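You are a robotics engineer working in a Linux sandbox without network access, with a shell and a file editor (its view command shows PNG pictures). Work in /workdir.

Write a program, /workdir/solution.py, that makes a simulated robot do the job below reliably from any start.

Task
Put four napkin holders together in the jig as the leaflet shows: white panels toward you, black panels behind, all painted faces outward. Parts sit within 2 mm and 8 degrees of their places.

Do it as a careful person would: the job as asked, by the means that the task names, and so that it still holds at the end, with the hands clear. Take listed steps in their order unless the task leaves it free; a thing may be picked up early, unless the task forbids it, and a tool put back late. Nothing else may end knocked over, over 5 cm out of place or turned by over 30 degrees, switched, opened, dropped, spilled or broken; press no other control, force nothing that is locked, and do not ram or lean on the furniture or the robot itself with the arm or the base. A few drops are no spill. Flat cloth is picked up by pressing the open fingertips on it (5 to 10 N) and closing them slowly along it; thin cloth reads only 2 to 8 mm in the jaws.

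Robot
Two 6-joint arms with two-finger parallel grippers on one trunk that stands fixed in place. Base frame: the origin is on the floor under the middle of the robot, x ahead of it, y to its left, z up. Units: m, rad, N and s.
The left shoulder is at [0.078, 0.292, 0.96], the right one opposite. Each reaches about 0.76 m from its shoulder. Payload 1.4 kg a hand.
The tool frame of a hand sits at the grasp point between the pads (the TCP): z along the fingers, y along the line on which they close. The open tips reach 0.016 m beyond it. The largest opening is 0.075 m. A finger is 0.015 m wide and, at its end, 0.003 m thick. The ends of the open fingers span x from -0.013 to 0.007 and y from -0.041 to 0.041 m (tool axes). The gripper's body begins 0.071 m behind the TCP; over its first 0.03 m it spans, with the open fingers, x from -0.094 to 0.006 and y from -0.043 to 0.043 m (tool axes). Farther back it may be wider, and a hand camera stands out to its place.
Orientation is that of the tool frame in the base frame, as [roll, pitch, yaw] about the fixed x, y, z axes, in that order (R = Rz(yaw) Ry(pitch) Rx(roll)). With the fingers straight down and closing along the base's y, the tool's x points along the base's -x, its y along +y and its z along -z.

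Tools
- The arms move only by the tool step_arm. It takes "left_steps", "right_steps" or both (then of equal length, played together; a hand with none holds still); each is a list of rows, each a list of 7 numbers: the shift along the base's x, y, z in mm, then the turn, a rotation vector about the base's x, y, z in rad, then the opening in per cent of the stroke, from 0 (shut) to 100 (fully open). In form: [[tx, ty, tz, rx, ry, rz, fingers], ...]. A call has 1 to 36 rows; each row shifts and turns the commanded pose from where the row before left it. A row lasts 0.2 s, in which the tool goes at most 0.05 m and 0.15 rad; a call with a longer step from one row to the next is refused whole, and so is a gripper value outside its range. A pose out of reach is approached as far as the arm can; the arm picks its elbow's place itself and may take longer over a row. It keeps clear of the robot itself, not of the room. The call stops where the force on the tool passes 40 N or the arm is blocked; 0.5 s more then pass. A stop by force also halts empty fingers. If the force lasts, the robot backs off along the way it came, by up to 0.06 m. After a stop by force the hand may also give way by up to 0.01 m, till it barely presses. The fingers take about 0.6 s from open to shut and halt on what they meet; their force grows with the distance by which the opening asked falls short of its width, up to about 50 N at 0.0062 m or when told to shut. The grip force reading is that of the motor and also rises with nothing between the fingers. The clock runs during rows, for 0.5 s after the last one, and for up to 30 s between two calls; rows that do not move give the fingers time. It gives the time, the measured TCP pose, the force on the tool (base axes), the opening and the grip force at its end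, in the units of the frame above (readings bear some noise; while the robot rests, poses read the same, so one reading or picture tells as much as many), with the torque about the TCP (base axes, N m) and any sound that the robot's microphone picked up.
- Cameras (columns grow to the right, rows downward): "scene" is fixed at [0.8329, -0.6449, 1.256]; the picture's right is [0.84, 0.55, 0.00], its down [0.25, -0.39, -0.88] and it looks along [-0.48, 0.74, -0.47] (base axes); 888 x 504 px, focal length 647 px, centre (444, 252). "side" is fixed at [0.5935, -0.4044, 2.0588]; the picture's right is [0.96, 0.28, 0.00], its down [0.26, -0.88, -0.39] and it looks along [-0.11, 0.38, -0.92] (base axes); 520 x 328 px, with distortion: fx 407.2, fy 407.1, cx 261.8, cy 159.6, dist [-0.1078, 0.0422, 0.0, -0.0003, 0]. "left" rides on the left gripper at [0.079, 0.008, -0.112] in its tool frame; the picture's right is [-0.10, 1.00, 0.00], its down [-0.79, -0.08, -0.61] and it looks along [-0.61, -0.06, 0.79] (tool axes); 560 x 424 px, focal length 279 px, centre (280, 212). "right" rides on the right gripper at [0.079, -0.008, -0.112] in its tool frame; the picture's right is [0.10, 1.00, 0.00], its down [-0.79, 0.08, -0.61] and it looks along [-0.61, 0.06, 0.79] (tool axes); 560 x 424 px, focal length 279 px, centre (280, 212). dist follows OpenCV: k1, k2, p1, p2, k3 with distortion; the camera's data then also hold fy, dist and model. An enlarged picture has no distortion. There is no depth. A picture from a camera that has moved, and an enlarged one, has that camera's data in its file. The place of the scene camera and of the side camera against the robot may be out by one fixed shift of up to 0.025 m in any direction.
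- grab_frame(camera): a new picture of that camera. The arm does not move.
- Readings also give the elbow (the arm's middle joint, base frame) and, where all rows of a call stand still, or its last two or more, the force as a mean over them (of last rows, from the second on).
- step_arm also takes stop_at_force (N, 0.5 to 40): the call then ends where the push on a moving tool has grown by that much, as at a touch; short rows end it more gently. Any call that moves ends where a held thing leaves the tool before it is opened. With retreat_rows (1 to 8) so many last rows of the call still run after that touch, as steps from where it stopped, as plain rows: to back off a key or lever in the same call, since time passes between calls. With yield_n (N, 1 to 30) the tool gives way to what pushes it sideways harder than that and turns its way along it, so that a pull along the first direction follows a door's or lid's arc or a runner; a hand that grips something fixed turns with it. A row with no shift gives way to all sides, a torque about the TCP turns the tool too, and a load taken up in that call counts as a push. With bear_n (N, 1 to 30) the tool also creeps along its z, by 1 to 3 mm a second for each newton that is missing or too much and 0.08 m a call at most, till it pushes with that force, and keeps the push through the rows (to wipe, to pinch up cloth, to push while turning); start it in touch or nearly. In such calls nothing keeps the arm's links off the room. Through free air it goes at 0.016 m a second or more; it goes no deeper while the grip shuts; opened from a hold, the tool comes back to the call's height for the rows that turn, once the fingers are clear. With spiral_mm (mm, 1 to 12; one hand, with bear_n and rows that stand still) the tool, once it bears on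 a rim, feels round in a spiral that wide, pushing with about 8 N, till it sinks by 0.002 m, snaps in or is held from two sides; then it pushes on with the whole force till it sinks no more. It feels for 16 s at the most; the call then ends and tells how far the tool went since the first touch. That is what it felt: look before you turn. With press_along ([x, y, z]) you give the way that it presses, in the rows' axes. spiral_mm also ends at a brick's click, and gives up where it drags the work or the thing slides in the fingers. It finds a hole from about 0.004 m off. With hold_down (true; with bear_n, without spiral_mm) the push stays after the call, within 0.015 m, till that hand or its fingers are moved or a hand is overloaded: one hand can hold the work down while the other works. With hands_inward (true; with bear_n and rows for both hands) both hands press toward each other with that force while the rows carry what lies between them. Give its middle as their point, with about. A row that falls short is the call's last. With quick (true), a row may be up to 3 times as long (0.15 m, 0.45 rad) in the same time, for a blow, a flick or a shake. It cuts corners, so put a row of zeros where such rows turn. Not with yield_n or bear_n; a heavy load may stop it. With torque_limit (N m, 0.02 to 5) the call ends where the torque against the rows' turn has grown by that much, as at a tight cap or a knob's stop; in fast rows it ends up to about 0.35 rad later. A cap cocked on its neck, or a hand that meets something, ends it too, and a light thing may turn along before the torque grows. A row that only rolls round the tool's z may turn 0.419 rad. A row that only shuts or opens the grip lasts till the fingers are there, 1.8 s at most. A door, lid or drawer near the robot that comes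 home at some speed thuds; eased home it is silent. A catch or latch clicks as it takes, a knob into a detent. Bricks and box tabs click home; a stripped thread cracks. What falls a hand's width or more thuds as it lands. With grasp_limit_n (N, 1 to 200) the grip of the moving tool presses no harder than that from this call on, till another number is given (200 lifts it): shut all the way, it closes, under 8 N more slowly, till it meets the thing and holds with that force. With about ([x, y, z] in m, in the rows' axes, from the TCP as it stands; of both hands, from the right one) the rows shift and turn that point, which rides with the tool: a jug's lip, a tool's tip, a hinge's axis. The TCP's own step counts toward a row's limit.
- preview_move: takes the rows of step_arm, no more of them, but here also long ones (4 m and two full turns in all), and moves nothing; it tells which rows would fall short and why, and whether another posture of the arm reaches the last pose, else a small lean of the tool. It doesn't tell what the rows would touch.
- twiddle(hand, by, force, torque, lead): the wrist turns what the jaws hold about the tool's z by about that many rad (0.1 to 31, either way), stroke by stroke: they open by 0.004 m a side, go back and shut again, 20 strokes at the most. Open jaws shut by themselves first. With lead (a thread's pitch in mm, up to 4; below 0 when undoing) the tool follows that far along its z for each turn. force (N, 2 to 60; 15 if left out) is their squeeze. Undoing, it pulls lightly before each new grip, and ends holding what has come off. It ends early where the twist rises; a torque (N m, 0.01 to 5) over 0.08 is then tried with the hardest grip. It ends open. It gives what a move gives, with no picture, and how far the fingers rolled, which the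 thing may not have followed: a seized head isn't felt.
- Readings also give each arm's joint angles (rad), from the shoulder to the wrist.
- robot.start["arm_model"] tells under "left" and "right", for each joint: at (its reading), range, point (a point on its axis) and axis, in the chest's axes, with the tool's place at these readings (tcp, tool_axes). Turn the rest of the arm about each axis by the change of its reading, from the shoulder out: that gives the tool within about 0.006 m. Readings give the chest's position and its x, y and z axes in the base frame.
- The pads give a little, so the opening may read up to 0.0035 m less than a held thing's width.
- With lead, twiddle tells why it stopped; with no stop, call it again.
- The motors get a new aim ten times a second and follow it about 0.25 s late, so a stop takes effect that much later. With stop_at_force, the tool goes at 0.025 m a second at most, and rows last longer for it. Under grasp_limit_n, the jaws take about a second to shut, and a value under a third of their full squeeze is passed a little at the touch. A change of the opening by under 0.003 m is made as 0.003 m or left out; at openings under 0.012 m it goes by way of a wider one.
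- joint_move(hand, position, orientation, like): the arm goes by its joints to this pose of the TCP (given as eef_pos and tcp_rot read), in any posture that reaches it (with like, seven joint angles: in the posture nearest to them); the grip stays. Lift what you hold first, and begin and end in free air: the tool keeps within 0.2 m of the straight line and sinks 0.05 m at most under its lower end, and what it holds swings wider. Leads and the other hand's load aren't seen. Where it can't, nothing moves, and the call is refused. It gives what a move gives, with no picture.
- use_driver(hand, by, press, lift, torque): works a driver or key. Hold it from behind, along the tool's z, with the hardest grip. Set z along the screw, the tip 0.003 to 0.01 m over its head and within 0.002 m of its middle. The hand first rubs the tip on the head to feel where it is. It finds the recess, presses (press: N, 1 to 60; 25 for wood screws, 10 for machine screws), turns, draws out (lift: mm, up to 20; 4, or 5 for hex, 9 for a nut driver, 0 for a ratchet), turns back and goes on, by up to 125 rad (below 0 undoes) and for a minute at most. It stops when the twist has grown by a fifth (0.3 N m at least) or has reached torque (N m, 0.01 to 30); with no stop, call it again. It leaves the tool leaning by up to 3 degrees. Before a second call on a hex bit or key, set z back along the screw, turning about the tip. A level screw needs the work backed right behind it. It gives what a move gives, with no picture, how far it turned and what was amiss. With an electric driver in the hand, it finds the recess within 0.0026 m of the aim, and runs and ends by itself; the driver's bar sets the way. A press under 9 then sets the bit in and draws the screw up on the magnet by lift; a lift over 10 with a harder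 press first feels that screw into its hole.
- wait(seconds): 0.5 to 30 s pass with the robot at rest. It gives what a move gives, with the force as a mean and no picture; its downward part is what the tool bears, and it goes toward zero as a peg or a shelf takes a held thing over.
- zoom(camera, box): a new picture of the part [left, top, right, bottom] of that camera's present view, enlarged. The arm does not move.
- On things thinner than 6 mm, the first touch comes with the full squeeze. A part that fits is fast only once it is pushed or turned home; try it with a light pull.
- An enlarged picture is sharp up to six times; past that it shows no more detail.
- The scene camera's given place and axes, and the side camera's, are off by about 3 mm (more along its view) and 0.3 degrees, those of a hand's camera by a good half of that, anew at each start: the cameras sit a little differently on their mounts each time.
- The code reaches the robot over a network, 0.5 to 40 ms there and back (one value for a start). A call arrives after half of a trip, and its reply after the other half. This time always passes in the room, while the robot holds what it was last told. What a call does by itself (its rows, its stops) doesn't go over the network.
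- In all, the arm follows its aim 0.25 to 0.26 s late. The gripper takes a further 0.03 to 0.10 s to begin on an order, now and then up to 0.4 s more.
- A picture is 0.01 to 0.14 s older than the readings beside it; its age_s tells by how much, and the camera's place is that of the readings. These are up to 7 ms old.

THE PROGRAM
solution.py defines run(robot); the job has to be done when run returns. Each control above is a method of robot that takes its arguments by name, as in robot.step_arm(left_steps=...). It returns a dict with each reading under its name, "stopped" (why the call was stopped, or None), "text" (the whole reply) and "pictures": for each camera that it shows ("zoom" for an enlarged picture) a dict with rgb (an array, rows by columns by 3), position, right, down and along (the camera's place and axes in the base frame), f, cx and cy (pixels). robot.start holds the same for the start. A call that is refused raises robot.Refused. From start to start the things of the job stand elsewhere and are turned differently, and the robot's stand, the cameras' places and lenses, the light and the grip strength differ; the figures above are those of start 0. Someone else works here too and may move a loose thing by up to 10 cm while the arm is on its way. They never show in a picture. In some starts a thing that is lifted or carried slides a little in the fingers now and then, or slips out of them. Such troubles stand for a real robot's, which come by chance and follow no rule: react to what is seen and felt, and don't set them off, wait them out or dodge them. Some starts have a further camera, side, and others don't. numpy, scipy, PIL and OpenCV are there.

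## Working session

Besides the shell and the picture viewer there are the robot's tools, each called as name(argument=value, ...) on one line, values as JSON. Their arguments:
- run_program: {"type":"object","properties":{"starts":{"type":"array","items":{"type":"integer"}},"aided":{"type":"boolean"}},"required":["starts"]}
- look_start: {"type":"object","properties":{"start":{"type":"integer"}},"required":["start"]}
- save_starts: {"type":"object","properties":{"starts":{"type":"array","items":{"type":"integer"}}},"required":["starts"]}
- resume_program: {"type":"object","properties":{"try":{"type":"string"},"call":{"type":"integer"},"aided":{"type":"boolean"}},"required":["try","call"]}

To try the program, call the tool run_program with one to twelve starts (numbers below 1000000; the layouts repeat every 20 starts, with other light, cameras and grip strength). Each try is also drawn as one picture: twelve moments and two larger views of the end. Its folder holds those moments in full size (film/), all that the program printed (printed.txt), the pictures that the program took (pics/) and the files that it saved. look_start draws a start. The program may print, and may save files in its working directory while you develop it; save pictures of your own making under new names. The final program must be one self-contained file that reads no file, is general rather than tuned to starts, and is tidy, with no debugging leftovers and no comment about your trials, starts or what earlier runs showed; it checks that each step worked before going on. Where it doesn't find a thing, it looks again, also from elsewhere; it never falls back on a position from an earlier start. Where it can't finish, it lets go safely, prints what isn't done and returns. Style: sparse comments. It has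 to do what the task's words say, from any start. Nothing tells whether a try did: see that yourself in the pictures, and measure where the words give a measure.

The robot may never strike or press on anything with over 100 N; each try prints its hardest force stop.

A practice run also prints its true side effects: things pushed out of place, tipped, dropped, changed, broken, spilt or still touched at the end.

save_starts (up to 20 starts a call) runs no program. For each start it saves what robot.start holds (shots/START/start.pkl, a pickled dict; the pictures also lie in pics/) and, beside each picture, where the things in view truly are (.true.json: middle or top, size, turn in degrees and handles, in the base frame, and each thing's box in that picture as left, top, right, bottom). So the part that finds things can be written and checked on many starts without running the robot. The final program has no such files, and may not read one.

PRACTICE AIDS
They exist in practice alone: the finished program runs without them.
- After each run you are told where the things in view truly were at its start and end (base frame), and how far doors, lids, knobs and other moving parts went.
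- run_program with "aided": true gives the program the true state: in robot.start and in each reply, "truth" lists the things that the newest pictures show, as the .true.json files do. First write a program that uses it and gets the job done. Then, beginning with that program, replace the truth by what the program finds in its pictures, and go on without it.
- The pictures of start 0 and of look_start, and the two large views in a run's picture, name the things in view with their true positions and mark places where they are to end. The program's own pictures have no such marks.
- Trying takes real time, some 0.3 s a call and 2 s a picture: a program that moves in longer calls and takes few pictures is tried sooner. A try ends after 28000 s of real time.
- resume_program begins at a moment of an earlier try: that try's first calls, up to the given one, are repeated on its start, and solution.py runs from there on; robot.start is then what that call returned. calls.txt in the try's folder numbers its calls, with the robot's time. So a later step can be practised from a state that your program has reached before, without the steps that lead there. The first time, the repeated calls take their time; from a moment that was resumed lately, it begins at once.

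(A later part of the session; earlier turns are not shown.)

```bash
cd /workdir; cat parts/e_cell.py
```

```text
# ---------------------------------------------------------------- finding things

TABLE_HEIGHT, TABLE_EDGE = 0.74, -0.195
FIELD = np.stack(np.meshgrid(np.arange(-0.57, 0.57, 0.003), np.arange(-0.23, 0.3, 0.003), 0.012), -1)[:, :, 0]
RACKS = [(kind, shift(x, y, 0.0115)) for kind, x in (("white", -0.23), ("black", 0.23))
         for y in (-0.072, -0.024, 0.024, 0.072)]


class Part(Body):
    def __init__(self, kind, T, racked=False):
        super().__init__(SHAPES[kind], T)
        self.kind, self.skin = kind, SKINS[kind]
        self.racked, self.seat = racked, None
        self.half = np.array([50, 25, 2.75] if kind == "base" else [50, 34.5, 1.45]) * MM

    @property
    def top(self):
        """The frame of the face that looks up."""
        return max((self.T @ face for face in FACES[self.kind]), key=lambda T: T[2, 2])

    @property
    def underside(self):
        """Points all over the lower face, in the frame of the top."""
        return grid(np.linspace(-1, 1, 25), np.linspace(-1, 1, 13), -1).T * (self.half * [1, 1, 2] - [1.5 * MM, 1.5 * MM, 0])

    def level(self):
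        """The nearest pose in which the faces are level."""
        top = self.top
        return shift(*top[:3, 3]) @ rot("z", math.atan2(top[1, 0], top[0, 0])) @ inv(top) @ self.T


def matches(layers, points, reach, count):
    """Level poses, best first, at which score maps are high on some areas of a pattern and low on others.

    A layer is a map and a function that gives these two areas from the pattern's |x| and |y|.
    """
    pitch = points[0, 1, 0] - points[0, 0, 0]
    x, y = np.meshgrid(*[np.arange(-int(reach / pitch), int(reach / pitch) + 1) * pitch] * 2)
    angles = np.arange(0, math.pi, 5 * DEG)
    merits = np.zeros((len(angles), *points.shape[:2]))
    for merit, c, s in zip(merits, np.cos(angles), np.sin(angles)):
        for score, areas in layers:
            high, low = areas(abs(c * x + s * y), abs(c * y - s * x))
            kernel = 0.65 * high / high.sum() - 0.35 * low / low.sum()
            merit += cv2.filter2D(np.float32(score), -1, kernel, borderType=cv2.BORDER_CONSTANT)
    for _ in range(count):
        k, row, column = np.unravel_index(merits.argmax(), merits.shape)
        yield shift(*points[row, column]) @ rot("z", angles[k]), merits[k, row, column]
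        merits[:, norm(points - points[row, column], axis=2) < 0.04] = -1


def framed(half_length, half_width, band):
    def areas(x, y):
        beyond = np.maximum(x - half_length, y - half_width)
        return beyond < 0, (beyond >= 0) & (beyond < band)
    return areas


def bare_table(x, y):
    covered = (y < 0.092) & ((x < 0.135) | (abs(x - 0.23) < 0.063) | (abs(x - 0.375) < 0.045))
    return (x < 0.47) & (y < 0.15) & ~covered, covered


def tone(rgb):
    """Colour features in which shade counts for less than hue."""
    r, g, b = np.moveaxis(np.log(np.asarray(rgb) + 10.0), -1, 0)
    return np.stack([r - g, b - g, 0.5 * g], -1)


def likeness(seen, expected, colour):
    """From -1 where a pixel looks as expected to 1 where it has this colour."""
    seen, expected, colour = tone(seen), tone(expected), tone(colour)
    contrast = ((colour - expected) ** 2).sum(-1)
    score = (((seen - expected) ** 2).sum(-1) - ((seen - colour) ** 2).sum(-1)) / (contrast + 1e-6)
    return np.clip(1.5 * score, -1, 1) * (contrast > 0.04)


def balanced(view):
    """The picture, scaled so that the table has its usual green."""
    pixels = view.rgb[::4, ::4].reshape(-1, 3)
    green = pixels[(pixels[:, 1] > 1.2 * pixels[:, 0]) & (pixels[:, 1] > 1.12 * pixels[:, 2]) & (pixels[:, 1] > 40)]
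    return GREEN / np.percentile(green, 60, axis=0) if len(green) > 100 else np.ones(3)


def streaks(image):
    """For each of twelve bearings, how plainly a straight edge runs through each pixel."""
    x, y = np.meshgrid(*[np.arange(-12, 13)] * 2)
    shade, strength = np.log(image + 15), []
    for bearing in np.arange(12) * 15 * DEG:
        c, s = math.cos(bearing), math.sin(bearing)
        kernel = (c * y - s * x) * np.exp(-((c * y - s * x) / 1.6) ** 2 - ((c * x + s * y) / 9) ** 2)
        strength.append(norm(cv2.filter2D(shade, -1, kernel / kernel[kernel > 0].sum()), axis=2))
    strength = np.array(strength)
    return np.clip(strength / 0.2 - 0.8, 0, 1) * (strength > 0.8 * strength.max(0))


class Traces:
    """The edges in a picture that the known things do not account for."""
    MOOT = 0.25

    def __init__(self, view, scene):
        pixels = np.stack(np.meshgrid(*(np.arange(n, dtype=float) for n in view.size)), -1)
        self.view = view
        self.depth, colour, owner = view.cast(pixels, scene + view.covers)
        beyond = view.T[1, 3] + self.depth * view.rays(pixels)[..., 1] < TABLE_EDGE - 0.02
        foreign = maximum_filter((owner == 1) | (owner >= len(scene)) | beyond, 9)
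        moot = maximum_filter(streaks(colour) > 0.3, (1, 7, 7)) | foreign
        fresh = np.float32(streaks(view.rgb) * ~moot)
        self.maps = {width: np.maximum(uniform_filter(maximum_filter(fresh, (1, width, width)), (1, width // 2, width // 2)),
                                       self.MOOT * moot) for width in (19, 11, 5)}

    def match(self, corners, width):
        """How well the picture bears out each of these outlines; zero where it tells nothing."""
        share = (np.arange(6)[:, None] + 0.5) / 6
        pixels, depth = self.view.project(corners)
        points = np.float32(np.concatenate([pixels, depth[..., None]], -1))
        sides = np.roll(points, -1, axis=1) - points
        bearing = np.rint(np.arctan2(sides[..., 1], sides[..., 0]) / (15 * DEG)).astype(int)[..., None] % 12
        (a, b), (c, d) = np.moveaxis(sides[:, :2, :2], 0, -1)
        broad = np.minimum(abs(a * d - b * c) / (a * a + b * b + c * c + d * d + 1) / 0.15, 1)
        points = points[:, :, None] + share * sides[:, :, None]
        column, row = np.moveaxis(np.clip(points[..., :2], 0, self.view.size - 1).astype(int), -1, 0)
        shown = self.view.holds(points[..., :2]) & (points[..., 2] < self.depth[row, column] + 4 * MM)
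        return broad * np.mean(shown * (self.maps[width][bearing, row, column] - self.MOOT), axis=(1, 2))


def outlines(traces, half, spots):
    """Poses, best first, of a rectangle with these half sides that lies or leans near the spots and fits the traces."""
    corners = np.array([(1, 1, 0), (-1, 1, 0), (-1, -1, 0), (1, -1, 0)]) * half

    def merit(poses, width):
        points = carry(poses, corners)
        return sum(trace.match(points, width) for trace in traces) + 30 * np.minimum(points[..., 2].min(1) + 2 * MM, 0)

    poses = []
    for batch in np.array_split(spots, len(spots) // 20000):
        heading, spin = random.uniform(-math.pi, math.pi, (2, len(batch)))
        tries = rot("z", heading) @ rot("x", random.uniform(0, 1.25, len(batch)) ** 2)
        tries = tries @ rot("z", np.where(random.uniform(size=len(batch)) < 0.5, 0, spin))
        tries[:, :3, 3] = batch - carry(tries, corners)[..., 2].min(1, keepdims=True) * [0, 0, 1]
        poses.append(tries[np.argsort(-merit(tries, 19))[:60]])
    poses = np.vstack(poses)
    for width, count in ((19, 400), (11, 150), (5, 60)):
        for _ in range(6):
            steps = random.normal(size=(len(poses), 24, 6)) * random.uniform(size=(len(poses), 24, 1)) * width
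            steps[:, 0] = 0
            tries = np.repeat(poses, 24, axis=0)
            tries[:, :3, 3] += steps[..., :3].reshape(-1, 3) * 0.4 * MM
            tries[:, :3, :3] = Rotation.from_rotvec(steps[..., 3:].reshape(-1, 3) * 0.6 * DEG).as_matrix() @ tries[:, :3, :3]
            merits = merit(tries, width).reshape(-1, 24)
            poses = tries[np.arange(len(poses)) * 24 + merits.argmax(1)]
        poses = poses[np.argsort(-merits.max(1))[:count]]
    poses = poses[merit(poses, 5) > 0.35]
    while len(poses):
        yield poses[0]
        same = (norm((poses - poses[0])[:, :3, 3], axis=1) < 0.01) & (abs(poses[:, :3, 2] @ poses[0, :3, 2]) > 0.97)
        poses = poses[~same]


def looks_right(part, views, scene):
    """Whether the pictures show paint and raw board on those faces of a part that should have them."""
    votes = [np.zeros(0, bool)]
    for view, (face, raw) in itertools.product(views, zip(FACES[part.kind], (False, True))):
        points = carry(part.T @ face, grid(np.linspace(-0.85, 0.85, 12), np.linspace(-0.8, 0.8, 8), 0).T * part.half)
        points = points[view.shows(points, scene + [part])]
        sight = (view.T - part.T @ face)[:3, 3]
        if len(points) > 20 and (part.T @ face)[:3, 2] @ sight > 0.25 * norm(sight):
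            r, _, b = (view.sample(view.project(points)[0][None])[0] * balanced(view)).T
            votes.append(np.full(len(points), (np.mean(r + 8 > 1.55 * (b + 8)) > 0.7) == raw))
    votes = np.concatenate(votes)
    return len(votes) > 0 and votes.mean() > 0.7


class Cell:
    """The robot, and all that is known of what stands before it."""

    def __init__(self, robot):
        self.robot, self.rig = robot, None
        self.chest = shift(*robot.start["chest position"])
        self.unseen = np.ones(FIELD.shape[:2])
        self.station = Body(station_solids())
        self.leaflet = Body(leaflet_solids(330), shift(y=0.11))
        self.arms = left, right = Arm(self, "left"), Arm(self, "right")
        left.other, right.other = right, left
        self.parts = [Part(kind, T, racked=True) for kind, T in RACKS]

    def note(self, reply):
        for arm in self.arms:
            before = arm.q
            arm.read(reply)
            if self.rig:
                self.rig.moved(arm, arm.q - before)
        self.sync()
        for arm in self.arms:
            if arm.load and arm.opening < max(1 * MM, arm.width - 8 * MM):
                part, arm.load = arm.load, None
                self.lose(part)

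    def forget(self, part):
        """Count a part as missing, most likely near where it last was."""
        self.parts.remove(part)
        self.unseen = 0.1 + np.exp(-(norm(FIELD[..., :2] - part.T[:2, 3], axis=2) / 0.1) ** 2) * 5

    def lose(self, part):
        self.forget(part)
        raise Setback(f"a {part.kind} part is no longer where it was")

    def wait(self, seconds):
        self.note(self.robot.wait(seconds=seconds))

    def sync(self):
        for arm in self.arms:
            if arm.load:
                arm.load.T = arm.tool @ inv(arm.grasp)

    def shoot(self, camera, box=None):
        if box is None:
            return View(self.robot.grab_frame(camera=camera)["pictures"][camera])
        return View(self.robot.zoom(camera=camera, box=[float(x) for x in box])["pictures"]["zoom"])

    def scene(self, *without):
        held = [arm.load for arm in self.arms]
        return [self.station, self.leaflet] + [part for part in self.parts if part not in held + list(without)]

    def trunk(self):
        return Body(TRUNK, self.rig.floor() @ self.chest)

    def obstacles(self, arm, *without):
        load = [arm.other.load] if arm.other.load and arm.other.load not in without else []
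        return self.scene(*without) + [self.trunk()] + arm.other.bodies() + load

    def spot_station(self, view, doubt):
        """The station's pose in the robot's base frame, if this picture shows it."""
        points = np.stack(np.meshgrid(np.arange(0.1, 1.0, 0.005), np.arange(-0.8, 0.8, 0.005), TABLE_HEIGHT + 0.014), -1)
        points, view.T = points[:, :, 0], view.stated
        pixels, depth = view.project(points)
        r, g, b = np.moveaxis(view.sample(pixels) * balanced(view), -1, 0)
        wood = (r > 1.05 * g) & (g > 0.7 * r) & (b < 0.65 * r) & (r > 90)
        shown = view.holds(pixels) & (depth > 0)
        layers = [(np.where(wood, 1, -1) * shown, framed(0.135, 0.095, 0.03)),
                  (np.where((g > 1.15 * r) & (g > 1.1 * b), 1.5, -1.5) * shown, bare_table)]
        for T, _ in matches(layers, points, 0.5, 4):
            T = T @ shift(z=-0.014) @ rot("z", 0 if T[:2, 1] @ T[:2, 3] > 0 else math.pi)
            view.T = inv(T) @ view.stated
            whole = Body(self.station.solids + [moved(solid, part.T) for part in self.parts for solid in part.solids])
            for prior in (doubt, spread(3, 1)):
                result = fit_body([view], whole, [], prior)
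            found = T @ whole.T
            if result.share > 0.45 and result.count > 120:
                return shift(*found[:2, 3], TABLE_HEIGHT) @ rot("z", math.atan2(found[1, 0], found[0, 0]))
        return None

    def find_station(self):
        station = self.spot_station(View(self.robot.start["pictures"]["scene"]), spread(12, (0.4, 0.4, 2)))
        rough = station is None
        for swing in (0, -0.5, 0.5):
            for arm in self.arms:
                if station is None:
                    arm.sweep(arm.rest * [0, 1, 1, 1, 1, 1] + [swing, 0.2, -0.2, -0.3, 0, 0])
                    station = self.spot_station(self.shoot(arm.side), spread(10, 3))
        if station is None:
            raise Setback("the jig is not to be seen")
        self.rig = Rig(station, rough)

    def scene_view(self):
        view = self.shoot("scene")
        view.T = self.rig.floor() @ view.stated
        view.covers = [body for arm in self.arms for body in arm.bodies()] + [self.trunk()]
        view.placed = fit_camera(view, [self.station], self.scene(), spread(14, 0.4)).share > 0.45
        return view

    def find_leaflet(self, views):
        x, y, yaw = grid(np.arange(-0.16, 0.17, 0.01), np.arange(0.09, 0.33, 0.008), np.arange(-24, 25, 3) * DEG)
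        tries = shift(x, y) @ rot("z", yaw)
        along, up = grid(np.linspace(-0.2, 0.2, 9), [0.03, 0.1, 0.2, 0.35, 0.6])
        face = np.c_[along, up * 0.134, up * 0.265]
        beside = np.vstack([face[abs(along) > 0.19] * [1.1, 1, 1], face[up < 0.05] * [1, 0, 0] - [0, 0.01, 0]])
        merit = 0
        for view in views:
            pixels = np.stack(np.meshgrid(*(np.arange(0, n, 4.0) for n in view.size)), -1)
            score = likeness(view.sample(pixels) * balanced(view), GREEN, WHITE) * (view.cast(pixels, view.covers)[2] < 0)
            for points, sign in ((face, 1), (beside, -1)):
                pixels, depth = view.project(carry(tries, points))
                column, row = np.moveaxis(np.clip(pixels, 0, view.size - 4).astype(int) // 4, -1, 0)
                merit += sign * (score[row, column] * view.holds(pixels) * (depth > 0)).mean(1)
        scene, most = [body for body in self.scene() if body is not self.leaflet], 30
        for T in (tries[np.argmax(merit)], self.leaflet.T):
            leaflet = Body(leaflet_solids(), T)
            result = fit_body(views, leaflet, scene, spread((12, 6, 0.5), (0.2, 0.2, 2)))
            if result.share > 0.4 and result.count > most:
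                self.leaflet, most = leaflet, result.count

    def loose(self, kind=None):
        return [part for part in self.scene()[2:] if not part.seat and kind in (None, part.kind)]

    def refit(self, part, views, priors, others=()):
        """Correct a part's pose from pictures: True if it is there, False if it is gone, None if it is hidden.

        Wider priors and other poses to start from are tried only where the first fit is poor.
        """
        before, scene, best = part.T, self.scene(), None
        # An empty pocket has the outline of a lying base.
        least, count = 0.6 if part.kind == "base" and part in scene else 0.45, 20
        for k, (part.T, prior) in enumerate([(before, prior) for prior in priors] + [(T, priors[-1]) for T in others]):
            result = fit_body(views, part, scene, prior)
            if result.share > least and result.count > count:
                best, least, count = part.T, result.share + 0.1, result.count
                if result.share > (0.65 if k < len(priors) else 0.85):
                    break
        part.T = before if best is None else best
        return True if best is not None else False if result.total > 30 and result.share < 0.33 else None

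    def ground(self, part, view):
        """One picture tells distance poorly: slide a lying part along the line of sight till it rests on something."""
        if part.top[2, 2] > math.cos(1.5 * DEG):
            part.T = part.level()
        sight = (part.top - view.T)[:3, 3]
        if part.top[2, 2] < 0.8 or sight[2] > -0.2 * norm(sight):
            return
        slides = np.arange(5, -5, -0.25)[:, None] * MM * sight / sight[2]
        touching = clearance(carry(part.top, part.underside) + slides[:, None], 0, self.scene(part)) < 0.1 * MM
        if touching.any() and not touching[0]:
            before, part.T = part.T, shift(*slides[touching.argmax()]) @ part.T
            if not self.refit(part, [view], [spread((2, 2, 0.1), (0.1, 0.1, 2))]):
                part.T = before

    def missing(self):
        return [kind for kind in SHAPES if sum(part.kind == kind for part in self.parts) < 4]

    def try_lying(self, view, kind, face, T):
        """The part of this kind that lies with this face up about where the picture shows T, if there is one."""
        ray = np.r_[(T - view.T)[:3, 3] / (T - view.T)[2, 3], 0, 0, 0]
        best, most = None, 55
        for turn in [0] if kind == "base" else [0, math.pi]:
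            for height in np.arange(0.003, 0.04, 0.001):
                part = Part(kind, nudged(T, ray * (height - T[2, 3])) @ rot("z", turn) @ inv(face))
                if clearance(carry(part.T, part.skin)[None], 0, self.scene()[:1] + self.loose("base"))[0] > -0.5 * MM:
                    break
            fit_body([view], part, self.scene(), spread((4, 4, 1), (8, 8, 4), T) + np.outer(ray, ray) * (6 * MM) ** 2)
            result = fit_body([view], part, self.scene(), spread(2, 4))
            known = clearance((part.T @ face)[None, None, :3, 3], 0, self.parts)[0] < 2 * MM
            if result.share > (0.7 if kind == "base" else 0.6) and result.count > most and not known:
                best, most = part, result.count
        return best

    def discover(self, view):
        """Update the loose parts from this picture; returns where it shows the table well."""
        for part in self.loose():
            if not part.racked and self.refit(part, [view], [spread(2, 2), spread(5, 5)]) is False:
                self.parts.remove(part)
        pixels, depth = view.project(FIELD)
        _, expected, owner = view.cast(pixels, self.scene() + view.covers)
        visible = view.holds(pixels) & (depth > 0) & (owner < len(self.scene())) & (owner != 1)
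        seen = view.sample(pixels) * balanced(view)
        for kind in self.missing():
            areas = framed(0.05, 0.025 if kind == "base" else 0.035, 0.012)
            for face, colour in zip(FACES[kind], (PAINT[kind], WOOD)):
                for T, merit in matches([(likeness(seen, expected, colour) * visible, areas)], FIELD, 0.081, 5):
                    if merit < 0.33 or kind not in self.missing():
                        break
                    self.parts += filter(None, [self.try_lying(view, kind, face, T)])
        for part in self.loose():
            if not part.racked and view.shows(part.top[None, :3, 3], self.scene())[0]:
                self.ground(part, view)
        return cv2.erode(np.uint8(visible), np.ones((17, 17))) > 0

    def rummage(self, views, around, haunts):
        """Seek the missing parts by their outlines, however they lie or lean, and in the haunts that they may slide into."""
        scene = self.scene()
        traces = [Traces(view, scene) for view in views]
        spots = around * [1, 1, 0] + random.uniform((-1, -1, 0), 1, (200000, 3)) ** [1, 1, 3] * [0.13, 0.13, 0.09]
        for kind in self.missing():
            part, best, most = Part(kind, np.eye(4)), None, 50
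            middle = FACES[kind][0] @ shift(z=-part.half[2])
            flips, turns = grid((0, math.pi), [0] if kind == "base" else (0, math.pi))
            ways = rot("x", flips) @ rot("z", turns) @ inv(middle)
            tries = [T @ way for T in itertools.islice(outlines(traces, part.half, spots), 5) for way in ways]

            def plausible():
                known = clearance((part.T @ middle)[None, None, :3, 3], 0, self.parts)[0] < 2 * MM
                return not known and looks_right(part, views, scene)

            for part.T in tries + [T for owner, T in haunts if owner == kind]:
                if plausible():
                    for prior in (spread(3, 4), spread(1, 1.5)):
                        result = fit_body(views, part, scene, prior)
                    free = clearance(carry(part.T, part.skin)[None], 0, scene[1:])[0]
                    log("   CAND", six(part.T), "%.2f %d %.1f" % (result.share, result.count, free / MM))
                    if free > -5 * MM and result.share > 0.62 and result.count * result.share > most and plausible():
                        best, most = part.T, result.count * result.share
            if best is not None:
                self.parts.append(Part(kind, best))

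    def nearest_arms(self, point):
        return sorted(self.arms, key=lambda arm: norm((self.rig.floor() @ arm.root)[:2, 3] - point[:2]))

    def search(self, haunts):
        """Look over the table for the missing parts, first where they are most likely."""
        views = []
        for turn in np.arange(14) * 2.4:
            worth = cv2.GaussianBlur(self.unseen * (FIELD[..., 1] < 0.2), (0, 0), 20, borderType=cv2.BORDER_CONSTANT)
            spot = FIELD[np.unravel_index(worth.argmax(), worth.shape)]
            self.unseen *= np.where(norm(FIELD - spot, axis=2) < 0.08, 0.5, 1)
            facing = (rot("z", turn) @ rot("x", 0.3 * (turn > 0)))[:3, 2]
            for arm in self.nearest_arms(spot):
                with contextlib.suppress(Setback):
                    arm.other.park()
                    view = arm.face([spot * [1, 1, 0] + [0, 0, 0.04]], span=(0.23, 0.3), facing=facing)
                    self.unseen *= np.where(self.discover(view), 0.2, 1)
                    views += [view] if view.placed else []
                    break
            if self.missing() and len(views) > 1:
                self.rummage(views[-3:], spot, haunts)
            if not self.missing():
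                return
        raise Setback(f"a {self.missing()[0]} part is not to be found")

    def survey(self):
        """Find the jig and the leaflet, and teach each hand's camera where it is."""
        self.find_station()
        views = [view for view in [self.scene_view()] if view.placed]
        if views:
            self.find_leaflet(views)
        for arm in self.nearest_arms(np.zeros(3))[::-1]:
            for attempt in range(4):
                arm.other.park()
                view = arm.face([[0, 0, 0.04]], span=(0.3, 0.36))
                if view.placed and not arm.calibrated:
                    self.discover(view)
                    arm.calibrate()
                    view = arm.locate()
                if view.placed and (arm.calibrated or attempt > 1):
                    break
            else:
                raise Setback(f"the {arm.side} hand's camera does not make out the jig")
            views.append(view)
            self.find_leaflet(views)
            self.unseen *= np.where(self.discover(view), 0.2, 1)
```

```bash
cd /workdir; cat parts/f_plan.py
```

```text
# ---------------------------------------------------------------- choosing grips

HALF_TURN = rot("z", math.pi)
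REGRIP = 20.0
UPRIGHT = 20 * DEG


class Grips:
    """Tool poses in a part's frame, the width that they hold, and what speaks against each."""

    def __init__(self, poses, width, cost):
        self.poses, self.width, self.cost = poses, width, cost + np.zeros(len(poses))
        self.opening = min(width + 0.011, STROKE)

    def where(self, chosen):
        return Grips(self.poses[chosen], self.width, self.cost[chosen])

    def best(self, extra, count):
        """The cheapest few, once this is added to their cost."""
        total = self.cost + extra
        return Grips(self.poses, self.width, total).where(np.argsort(total)[:min(count, np.isfinite(total).sum())])


def edge_grips(top, width, depth, places):
    """Across a lying part whose upper face has the frame top, with the fingertips this deep."""
    along, tilt, cant, flip = grid(np.array(places) * MM, np.arange(-52, 53, 6.5) * DEG,
                                   np.array([0, 9, -9, 18, -18]) * DEG, [0, math.pi])
    height = -depth + 6.3 * MM * abs(np.sin(tilt)) - 0.44 * width * abs(np.sin(cant))
    poses = shift(along, 0, height) @ rot("x", cant) @ rot("z", flip) @ rot("y", math.pi + tilt) @ shift(z=-0.016)
    return Grips(top @ poses, width, tilt ** 2 + 20 * abs(along) + 8 * abs(cant))


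def face_grips():
    """On the faces of a panel, from all round its rim."""
    rim = np.array([(x, z) for x in (-38, -26, -13, 0, 13, 26, 38) for z in (11, 57)]
                   + [(x, z) for x in (-38, 38) for z in (26, 42)]
                   + [(x, z) for x in (-49, -45, 45, 49) for z in (52, 58)]) * MM
    spot, tilt, flip = grid(range(len(rim)), np.arange(-180, 180, 7.5) * DEG, [0, math.pi])
    x, z = rim[spot.astype(int)].T
    poses = shift(x, 0, z) @ rot("y", math.pi + tilt) @ rot("z", flip)
    tips, roots = (abs(carry(poses, [[0, 0, depth]])[:, 0] - [0, 0, 0.0344]) for depth in (0.016, -0.024))
    fits = (tips[:, 0] < 0.044) & (tips[:, 2] < 0.028) & ((roots[:, 0] > 0.05) | (roots[:, 2] > 0.0344))
    return Grips(poses, 0.003, 0.5 * tilt ** 2 + 15 * abs(x) + 5000 * np.maximum(abs(x) - 0.04, 0)).where(fits)


GRIPS = {"base": [edge_grips(top, 0.05, 0.0047, [0, 4, -4, 15, -15, 28, -28, 36, -36, 42, -42]) for top in FACES["base"]],
         "white": [face_grips()] + [edge_grips(top, 0.069, 0.0027, [0, 6, -6]) for top in FACES["white"]]}
GRIPS["black"] = GRIPS["white"]


class Place:
    """Where a part belongs: a pocket of the jig, or a pair of slots in the base that lies in a pocket."""

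    def __init__(self, name, kind, T, pocket=None):
        self.name, self.kind, self.local, self.pocket, self.part = name, kind, T, pocket, None

    @property
    def T(self):
        if self.pocket is None:
            return self.local
        return (self.pocket.part.T if self.pocket.part else self.pocket.local) @ self.local

    def variants(self):
        return [self.T, self.T @ HALF_TURN] if self.kind == "base" else [self.T]


def rise(kind):
    """How far a part is lifted before it travels."""
    return 0.045 if kind == "base" else 0.095


def leans(part, grips):
    return grips.width < 0.01 and part.top[2, 2] > 0.1


def approach(part, grips, back):
    """Tool poses this far back from grips: the jaws come from above, but slide along the faces of a part that leans."""
    tools = part.T @ grips.poses
    return tools @ shift(z=-back) if leans(part, grips) else shift(z=back) @ tools


def held(arm):
    return Grips(arm.grasp[None], arm.width, 0)


def effort(arm, tools, opening, lift, bodies, slack=0):
    """Cost of working at each tool pose and rising from it; infinite where the arm cannot. Slack trims the margins."""
    q = arm.joints(shift(z=np.array([0, 0.15, 0.5, 1]) * lift)[:, None] @ tools)
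    margin = leeway(q).min(0) + 0.05 * slack
    able = np.flatnonzero(margin > 0)
    for level in q:
        if len(able):
            able = able[arm.room(level[able], bodies, opening) > -(0.4 + 1.5 * slack) * MM]
    cost = np.full(len(tools), np.inf)
    # The robot's own guard halts a hand that comes close to the trunk.
    cramped = 25 * MM - clearance(carry(tools[able], PALM_SKIN), 0, [arm.cell.trunk()], 25 * MM)
    cost[able] = 0.15 / (margin[able] + 0.05) + 150 * cramped
    return cost


def apart(holding, grips):
    """The room that each grip leaves to a hand that holds the part, also on its way in."""
    first = Body(finger_solids(min(holding.width + 0.021, STROKE)) + PALM, shift(z=1) @ holding.poses[0])
    points, margins = hand_skin(min(grips.width + 0.023, STROKE))
    tools = shift(z=1) @ grips.poses
    return np.min([clearance(carry(tools @ shift(z=-back), points), margins + 4 * MM, [first])
                   for back in (0, 0.02, 0.045)], axis=0)


class Planner:
    def __init__(self, cell):
        self.cell, self.failures = cell, 0

    def surroundings(self, *without):
        return self.cell.scene(*without) + [self.cell.trunk()]

    def picking(self, arm, part, grips, slack=0):
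        lift, bodies = rise(part.kind), self.surroundings(part)
        cost = effort(arm, part.T @ grips.poses, grips.opening, lift, bodies, slack)
        for back in (0.03, 0.06) if leans(part, grips) else ():
            cost += effort(arm, approach(part, grips, back), grips.opening, 0, bodies, slack)
        return cost

    def placing(self, arm, part, grips, place, slack=0):
        """Cost of setting a part in its place with each grip, for each way round."""
        cost = np.full((len(place.variants()), len(grips.poses)), np.inf)
        steady = ((abs(grips.poses[:, 0, 3]) < 0.031 + 0.005 * slack) & (grips.poses[:, 2, 2] < -0.6 + 0.06 * slack)
                  & (abs(grips.poses[:, 1, 1]) > 0.9))
        bodies = self.surroundings(part)
        for row, T in zip(cost, place.variants()):
            row[steady] = effort(arm, T @ grips.poses[steady], grips.opening - 0.003, rise(part.kind), bodies, slack)
        return cost

    def setters(self, arm, part, place, count):
        """The best grips with which this arm can set a part in its place."""
        grips = GRIPS[part.kind][0]
        return grips.best(self.placing(arm, part, grips, place).min(0), count)

    @staticmethod
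    def covers(part, place):
        """Whether a loose part is in the way of a place."""
        column = np.vstack([carry(shift(z=z) @ place.T, SKINS[place.kind]) for z in (0, 0.006, 0.012)])
        return clearance(column[None], 0, [part])[0] < 3 * MM

    def open_places(self, part, places):
        others = [other for other in self.cell.loose() if other is not part]
        return [place for place in places if not any(self.covers(other, place) for other in others)]

    def onward(self, arm, part, grips, places):
        """Cost of getting a part from each grip of this arm into one of the places."""
        if part.kind == "base" and grips.poses[0, 2, 2] < 0:
            cost = np.full(len(grips.poses), REGRIP)
        else:
            own = any(len(self.setters(arm, part, place, 1).poses) for place in places)
            cost = np.full(len(grips.poses), (2 if own else 3) * REGRIP)
            for place in places:
                final = self.setters(arm.other, part, place, 6)
                for k in range(len(final.poses)):
                    spare = apart(final.where([k]), grips)
                    cost = np.minimum(cost, np.where(spare > 3 * MM, REGRIP + final.cost[k] - 100 * spare + 2, np.inf))
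        for place in self.open_places(part, places):
            cost = np.minimum(cost, self.placing(arm, part, grips, place).min(0))
        return cost

    def fetch(self, part, places, slack=0):
        """The cheapest way to pick a part up, as an arm and a grip, or None."""
        options = []
        for arm, grips in itertools.product(self.cell.arms, GRIPS[part.kind]):
            grips = grips.best(self.picking(arm, part, grips, slack), 400)
            if len(grips.poses):
                whim = random.uniform(0, 1.5 * self.failures + 1e-9, len(grips.poses))
                options.append((arm, grips.best(self.onward(arm, part, grips, places) + whim, 1)))
        return min(options, key=lambda option: option[1].cost[0], default=None)

    def resting_spot(self, arm, pockets):
        """A tool pose that lays the held base on free table, whence it can be taken to a pocket."""
        part, bodies = arm.load, self.surroundings()
        x, y, yaw = grid(np.arange(-0.42, 0.43, 0.03), np.arange(-0.16, 0.17, 0.025), np.arange(0, 360, 15) * DEG)
        spots = shift(x, y, 0.0055) @ rot("z", yaw)
        rim = carry(spots, part.skin * [1, 1, 0] + [0, 0, 0.004])
        spots = spots[(rim[..., 1].min(1) > TABLE_EDGE) & (clearance(rim, 0, bodies) > 9 * MM)]
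        closing = arm.grasp[:3, 1] * np.sign(arm.grasp[1, 1])
        grasp = rot("x", -math.atan2(closing[2], closing[1])) @ arm.grasp
        points, margins = hand_skin(0.061)
        lowest = min((carry(grasp, points)[:, 2] - margins).min(), carry(grasp, arm.cargo)[:, 2].min())
        grasp = shift(z=-0.005 - lowest) @ grasp
        cost = effort(arm, spots @ grasp, 0.061, 0.045, bodies)
        spots, cost = spots[np.isfinite(cost)], cost[np.isfinite(cost)]
        onward = 3 * REGRIP + 100 * norm(spots[:, :2, 3] - (self.cell.rig.floor() @ shift(0.4))[:2, 3], axis=1)
        for taker, pocket in itertools.product(self.cell.arms, pockets):
            grips = self.setters(taker, part, pocket, 4)
            for grip, extra in zip(grips.poses, grips.cost):
                onward = np.minimum(onward, effort(taker, spots @ grip, grips.opening + 0.008, 0.045, bodies) + extra)
        if not len(spots):
            raise Setback("no free spot to lay a base on")
        return spots[np.argmin(cost + onward)] @ grasp

    def meeting(self, giver, places):
        """Where the giver should hold its part out, and the grip with which the other hand takes it."""
        taker, part, bodies = giver.other, giver.load, self.surroundings()
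        grips = GRIPS[part.kind][0]
        spare = apart(held(giver), grips)
        grips = grips.best(np.where(spare > 0, -100 * spare, np.inf), 600)
        grips = grips.best(self.onward(taker, part, grips, places), 600)
        ways = shift(z=np.array([0, -0.05]))
        for count in (30, 60, 60, 150, 600):
            chosen = grips.where(grips.cost < grips.cost[:1] + REGRIP / 2) if count < 600 else grips
            chosen = chosen.best(random.uniform(0, count / 100, len(chosen.cost)), count)
            poses = shift(*carry(self.cell.rig.floor(), random.uniform((0.28, -0.2, 0.88), (0.52, 0.2, 1.05), (20000, 3))).T)
            poses[:, :3, :3] = Rotation.random(len(poses), random).as_matrix()
            poses = poses[poses[:, 1, 3] > TABLE_EDGE + 0.05]
            q = giver.joints(poses @ giver.grasp @ ways[:, None])
            keep = np.flatnonzero(leeway(q).min(0) > 0.15)[:60000 // count]
            poses, own, q = poses[keep], leeway(q[:, keep]).min(0), q[0, keep]
            reach = taker.joints(poses[:, None] @ chosen.poses @ ways[:, None, None])
            other = leeway(reach).min(0)
            cost = (0.3 / own + abs(q - giver.q) @ LEVERS + 6 * poses[:, 2, 3])[:, None] + chosen.cost
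            cost = np.where(other > 0.1, cost + 0.3 / np.maximum(other, 0.1), np.inf)
            for i, k in zip(*np.unravel_index(np.argsort(cost, axis=None)[:min(150, np.isfinite(cost).sum())], cost.shape)):
                if (giver.room(q[i, None], bodies, cargo=giver.cargo)[0] > TRANSIT
                        and taker.room(reach[:, i, k], bodies + giver.bodies(q[i])[1:]).min() > 1.5 * TRANSIT):
                    return q[i], chosen.where([k])
        raise Setback("the hands find no way to meet")

    def dumping(self, arm):
        """A tool pose that brings the held part down onto free table, as flat as may be."""
        x, y, heading, tilt, roll = random.uniform((-0.4, -0.15, -3.2, 0, -3.2), (0.4, 0.15, 3.2, 1, 3.2), (4000, 5)).T
        tools = shift(x, y) @ rot("z", heading) @ rot("y", math.pi - tilt) @ rot("z", roll)
        tools[:, 2, 3] = 2 * MM - carry(tools, arm.cargo)[..., 2].min(1)
        cargo, bodies = carry(tools, arm.cargo), self.surroundings()
        free = (clearance(cargo * [1, 1, 0] + [0, 0, 0.01], 0, bodies) > 9 * MM) & (cargo[..., 1].min(1) > TABLE_EDGE)
        cost = effort(arm, tools[free], arm.width + 0.009, 0.045, bodies) + 100 * cargo[free, :, 2].max(1)
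        if not np.isfinite(cost).any():
            raise Setback("no free spot to lay a part on")
        return tools[free][np.argmin(cost)]

    def touches(self, part):
        """Tool poses from which the shut fingertips can draw a lying part along.

        Upright fingertips hold by friction. Slanted ones slide, so they start beside a slot and hook a corner into it.
        """
        count = 40000
        hook = (random.uniform(size=count) < 0.95) & (part.kind == "base")
        heading, roll = random.uniform(-math.pi, math.pi, (2, count))
        tilt = np.where(hook, random.uniform(0.5, 1.1, count), random.uniform(-UPRIGHT, UPRIGHT, count))
        tools = rot("z", heading) @ rot("y", math.pi - tilt) @ rot("z", roll * hook)
        tips = carry(tools, grid((-0.0055, 0.0055), (-0.003, 0.003), (0.016, 0.01)).T)
        weight = np.exp((tips[..., 2].min(1, keepdims=True) - tips[..., 2]) / (0.2 * MM))
        lowest = np.einsum("nk,nkc->nc", weight / weight.sum(1, keepdims=True), tips)
        flanks = tips - lowest[:, None]
        blunt = (abs(flanks[..., :2]) * [0.25, 0.4] - flanks[..., 2:]).max((1, 2)) > 0.1 * MM
        spots = random.uniform(-1, 1, (count, 3)) * (part.half - 10 * MM) * [1, 1, 0]
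        spots[hook] = np.sign(spots[hook]) * [0.028, 0.015, 0]
        tools[:, :3, 3] = spots - lowest
        under = carry(part.top, part.underside)
        gaps = np.minimum(clearance(under[:, None], 0, self.surroundings(part)), under[:, 2] - under[:, 2].min())
        borne = part.underside[gaps < 2.5 * MM, None, :2] + grid((-MM, MM), (-MM, MM)).T
        sides = ConvexHull(borne.reshape(-1, 2)).equations
        overhang = np.maximum((spots[:, :2] @ sides[:, :2].T + sides[:, 2]).max(1) + 3 * MM, 0)
        cost = tilt ** 2 + 20 * norm(spots, axis=1) + 600 * overhang
        return Grips(part.top @ tools, 0, cost).where(~(hook & blunt))

    def slides(self, part):
        """Poses to which a lying part can be drawn: down on the table, or still on what bears it."""
        bodies, level = self.surroundings(part), shift(z=2 * part.half[2] - part.top[2, 3]) @ part.level()
        outline, middle = carry(part.T, part.skin) + [0, 0, 1.5 * MM], part.top[:3, 3]
        least = min(clearance(outline[None], 0, bodies)[0], 1 * MM) - 1 * MM
        for length, heading in grid([0.02, 0.04, 0.07, 0.1, 0.14, 0.19], np.arange(0, 360, 20) * DEG).T:
            slide = length * np.array([math.cos(heading), math.sin(heading), 0])
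            swept = outline + np.linspace(0, slide, 20)[:, None]
            if clearance(swept, 0, bodies).min() < least or (middle + slide)[1] < TABLE_EDGE + 0.035:
                continue
            if clearance(carry(shift(*slide + [0, 0, 0.004]) @ level, part.skin)[None], 0, bodies)[0] > 3 * MM:
                yield shift(*slide) @ level
            elif clearance(swept[-1:], 0, bodies)[0] < 3 * MM:
                yield shift(*slide) @ part.T

    def coaxing(self, part):
        """How to drag a part to where it can be gripped: the arm, the tool's pose on it and the part's new pose."""
        start, bodies, best, least = part.T, self.surroundings(part), None, np.inf
        touches, reach = self.touches(part), []
        for arm in self.cell.arms:
            near = touches.best(np.where(leeway(arm.joints(touches.poses)) > 0, 0, np.inf), 2000)
            reach.append((arm, near.best(effort(arm, shift(z=0.002) @ near.poses, 0, 0.03, bodies), 60)))
        for end, (arm, tools) in itertools.product(self.slides(part), reach):
            slide = (end - start)[:3, 3]
            for share in (1, 0.66, 0.33):
                drawn = shift(*slide * [share, share, share == 1] + [0, 0, 0.002]) @ tools.poses
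                tools = tools.best(effort(arm, drawn, 0, 0.03, bodies) / 3, 60)
            cost = 0.3 * tools.cost.min(initial=np.inf) + 15 * norm(slide) + random.uniform(0, 0.1 + self.failures)
            if cost + 1 < least:
                part.T, grips = end, GRIPS[part.kind][0]
                ease = np.sort(np.concatenate([grips.cost + self.picking(hand, part, grips) for hand in self.cell.arms]))
                cost += min(ease[8], 30 + 100 * norm((self.cell.rig.floor() @ arm.root - end)[:2, 3]))
                if cost < least:
                    best, least = (arm, tools.poses[0], end), cost
        part.T = start
        return best
```

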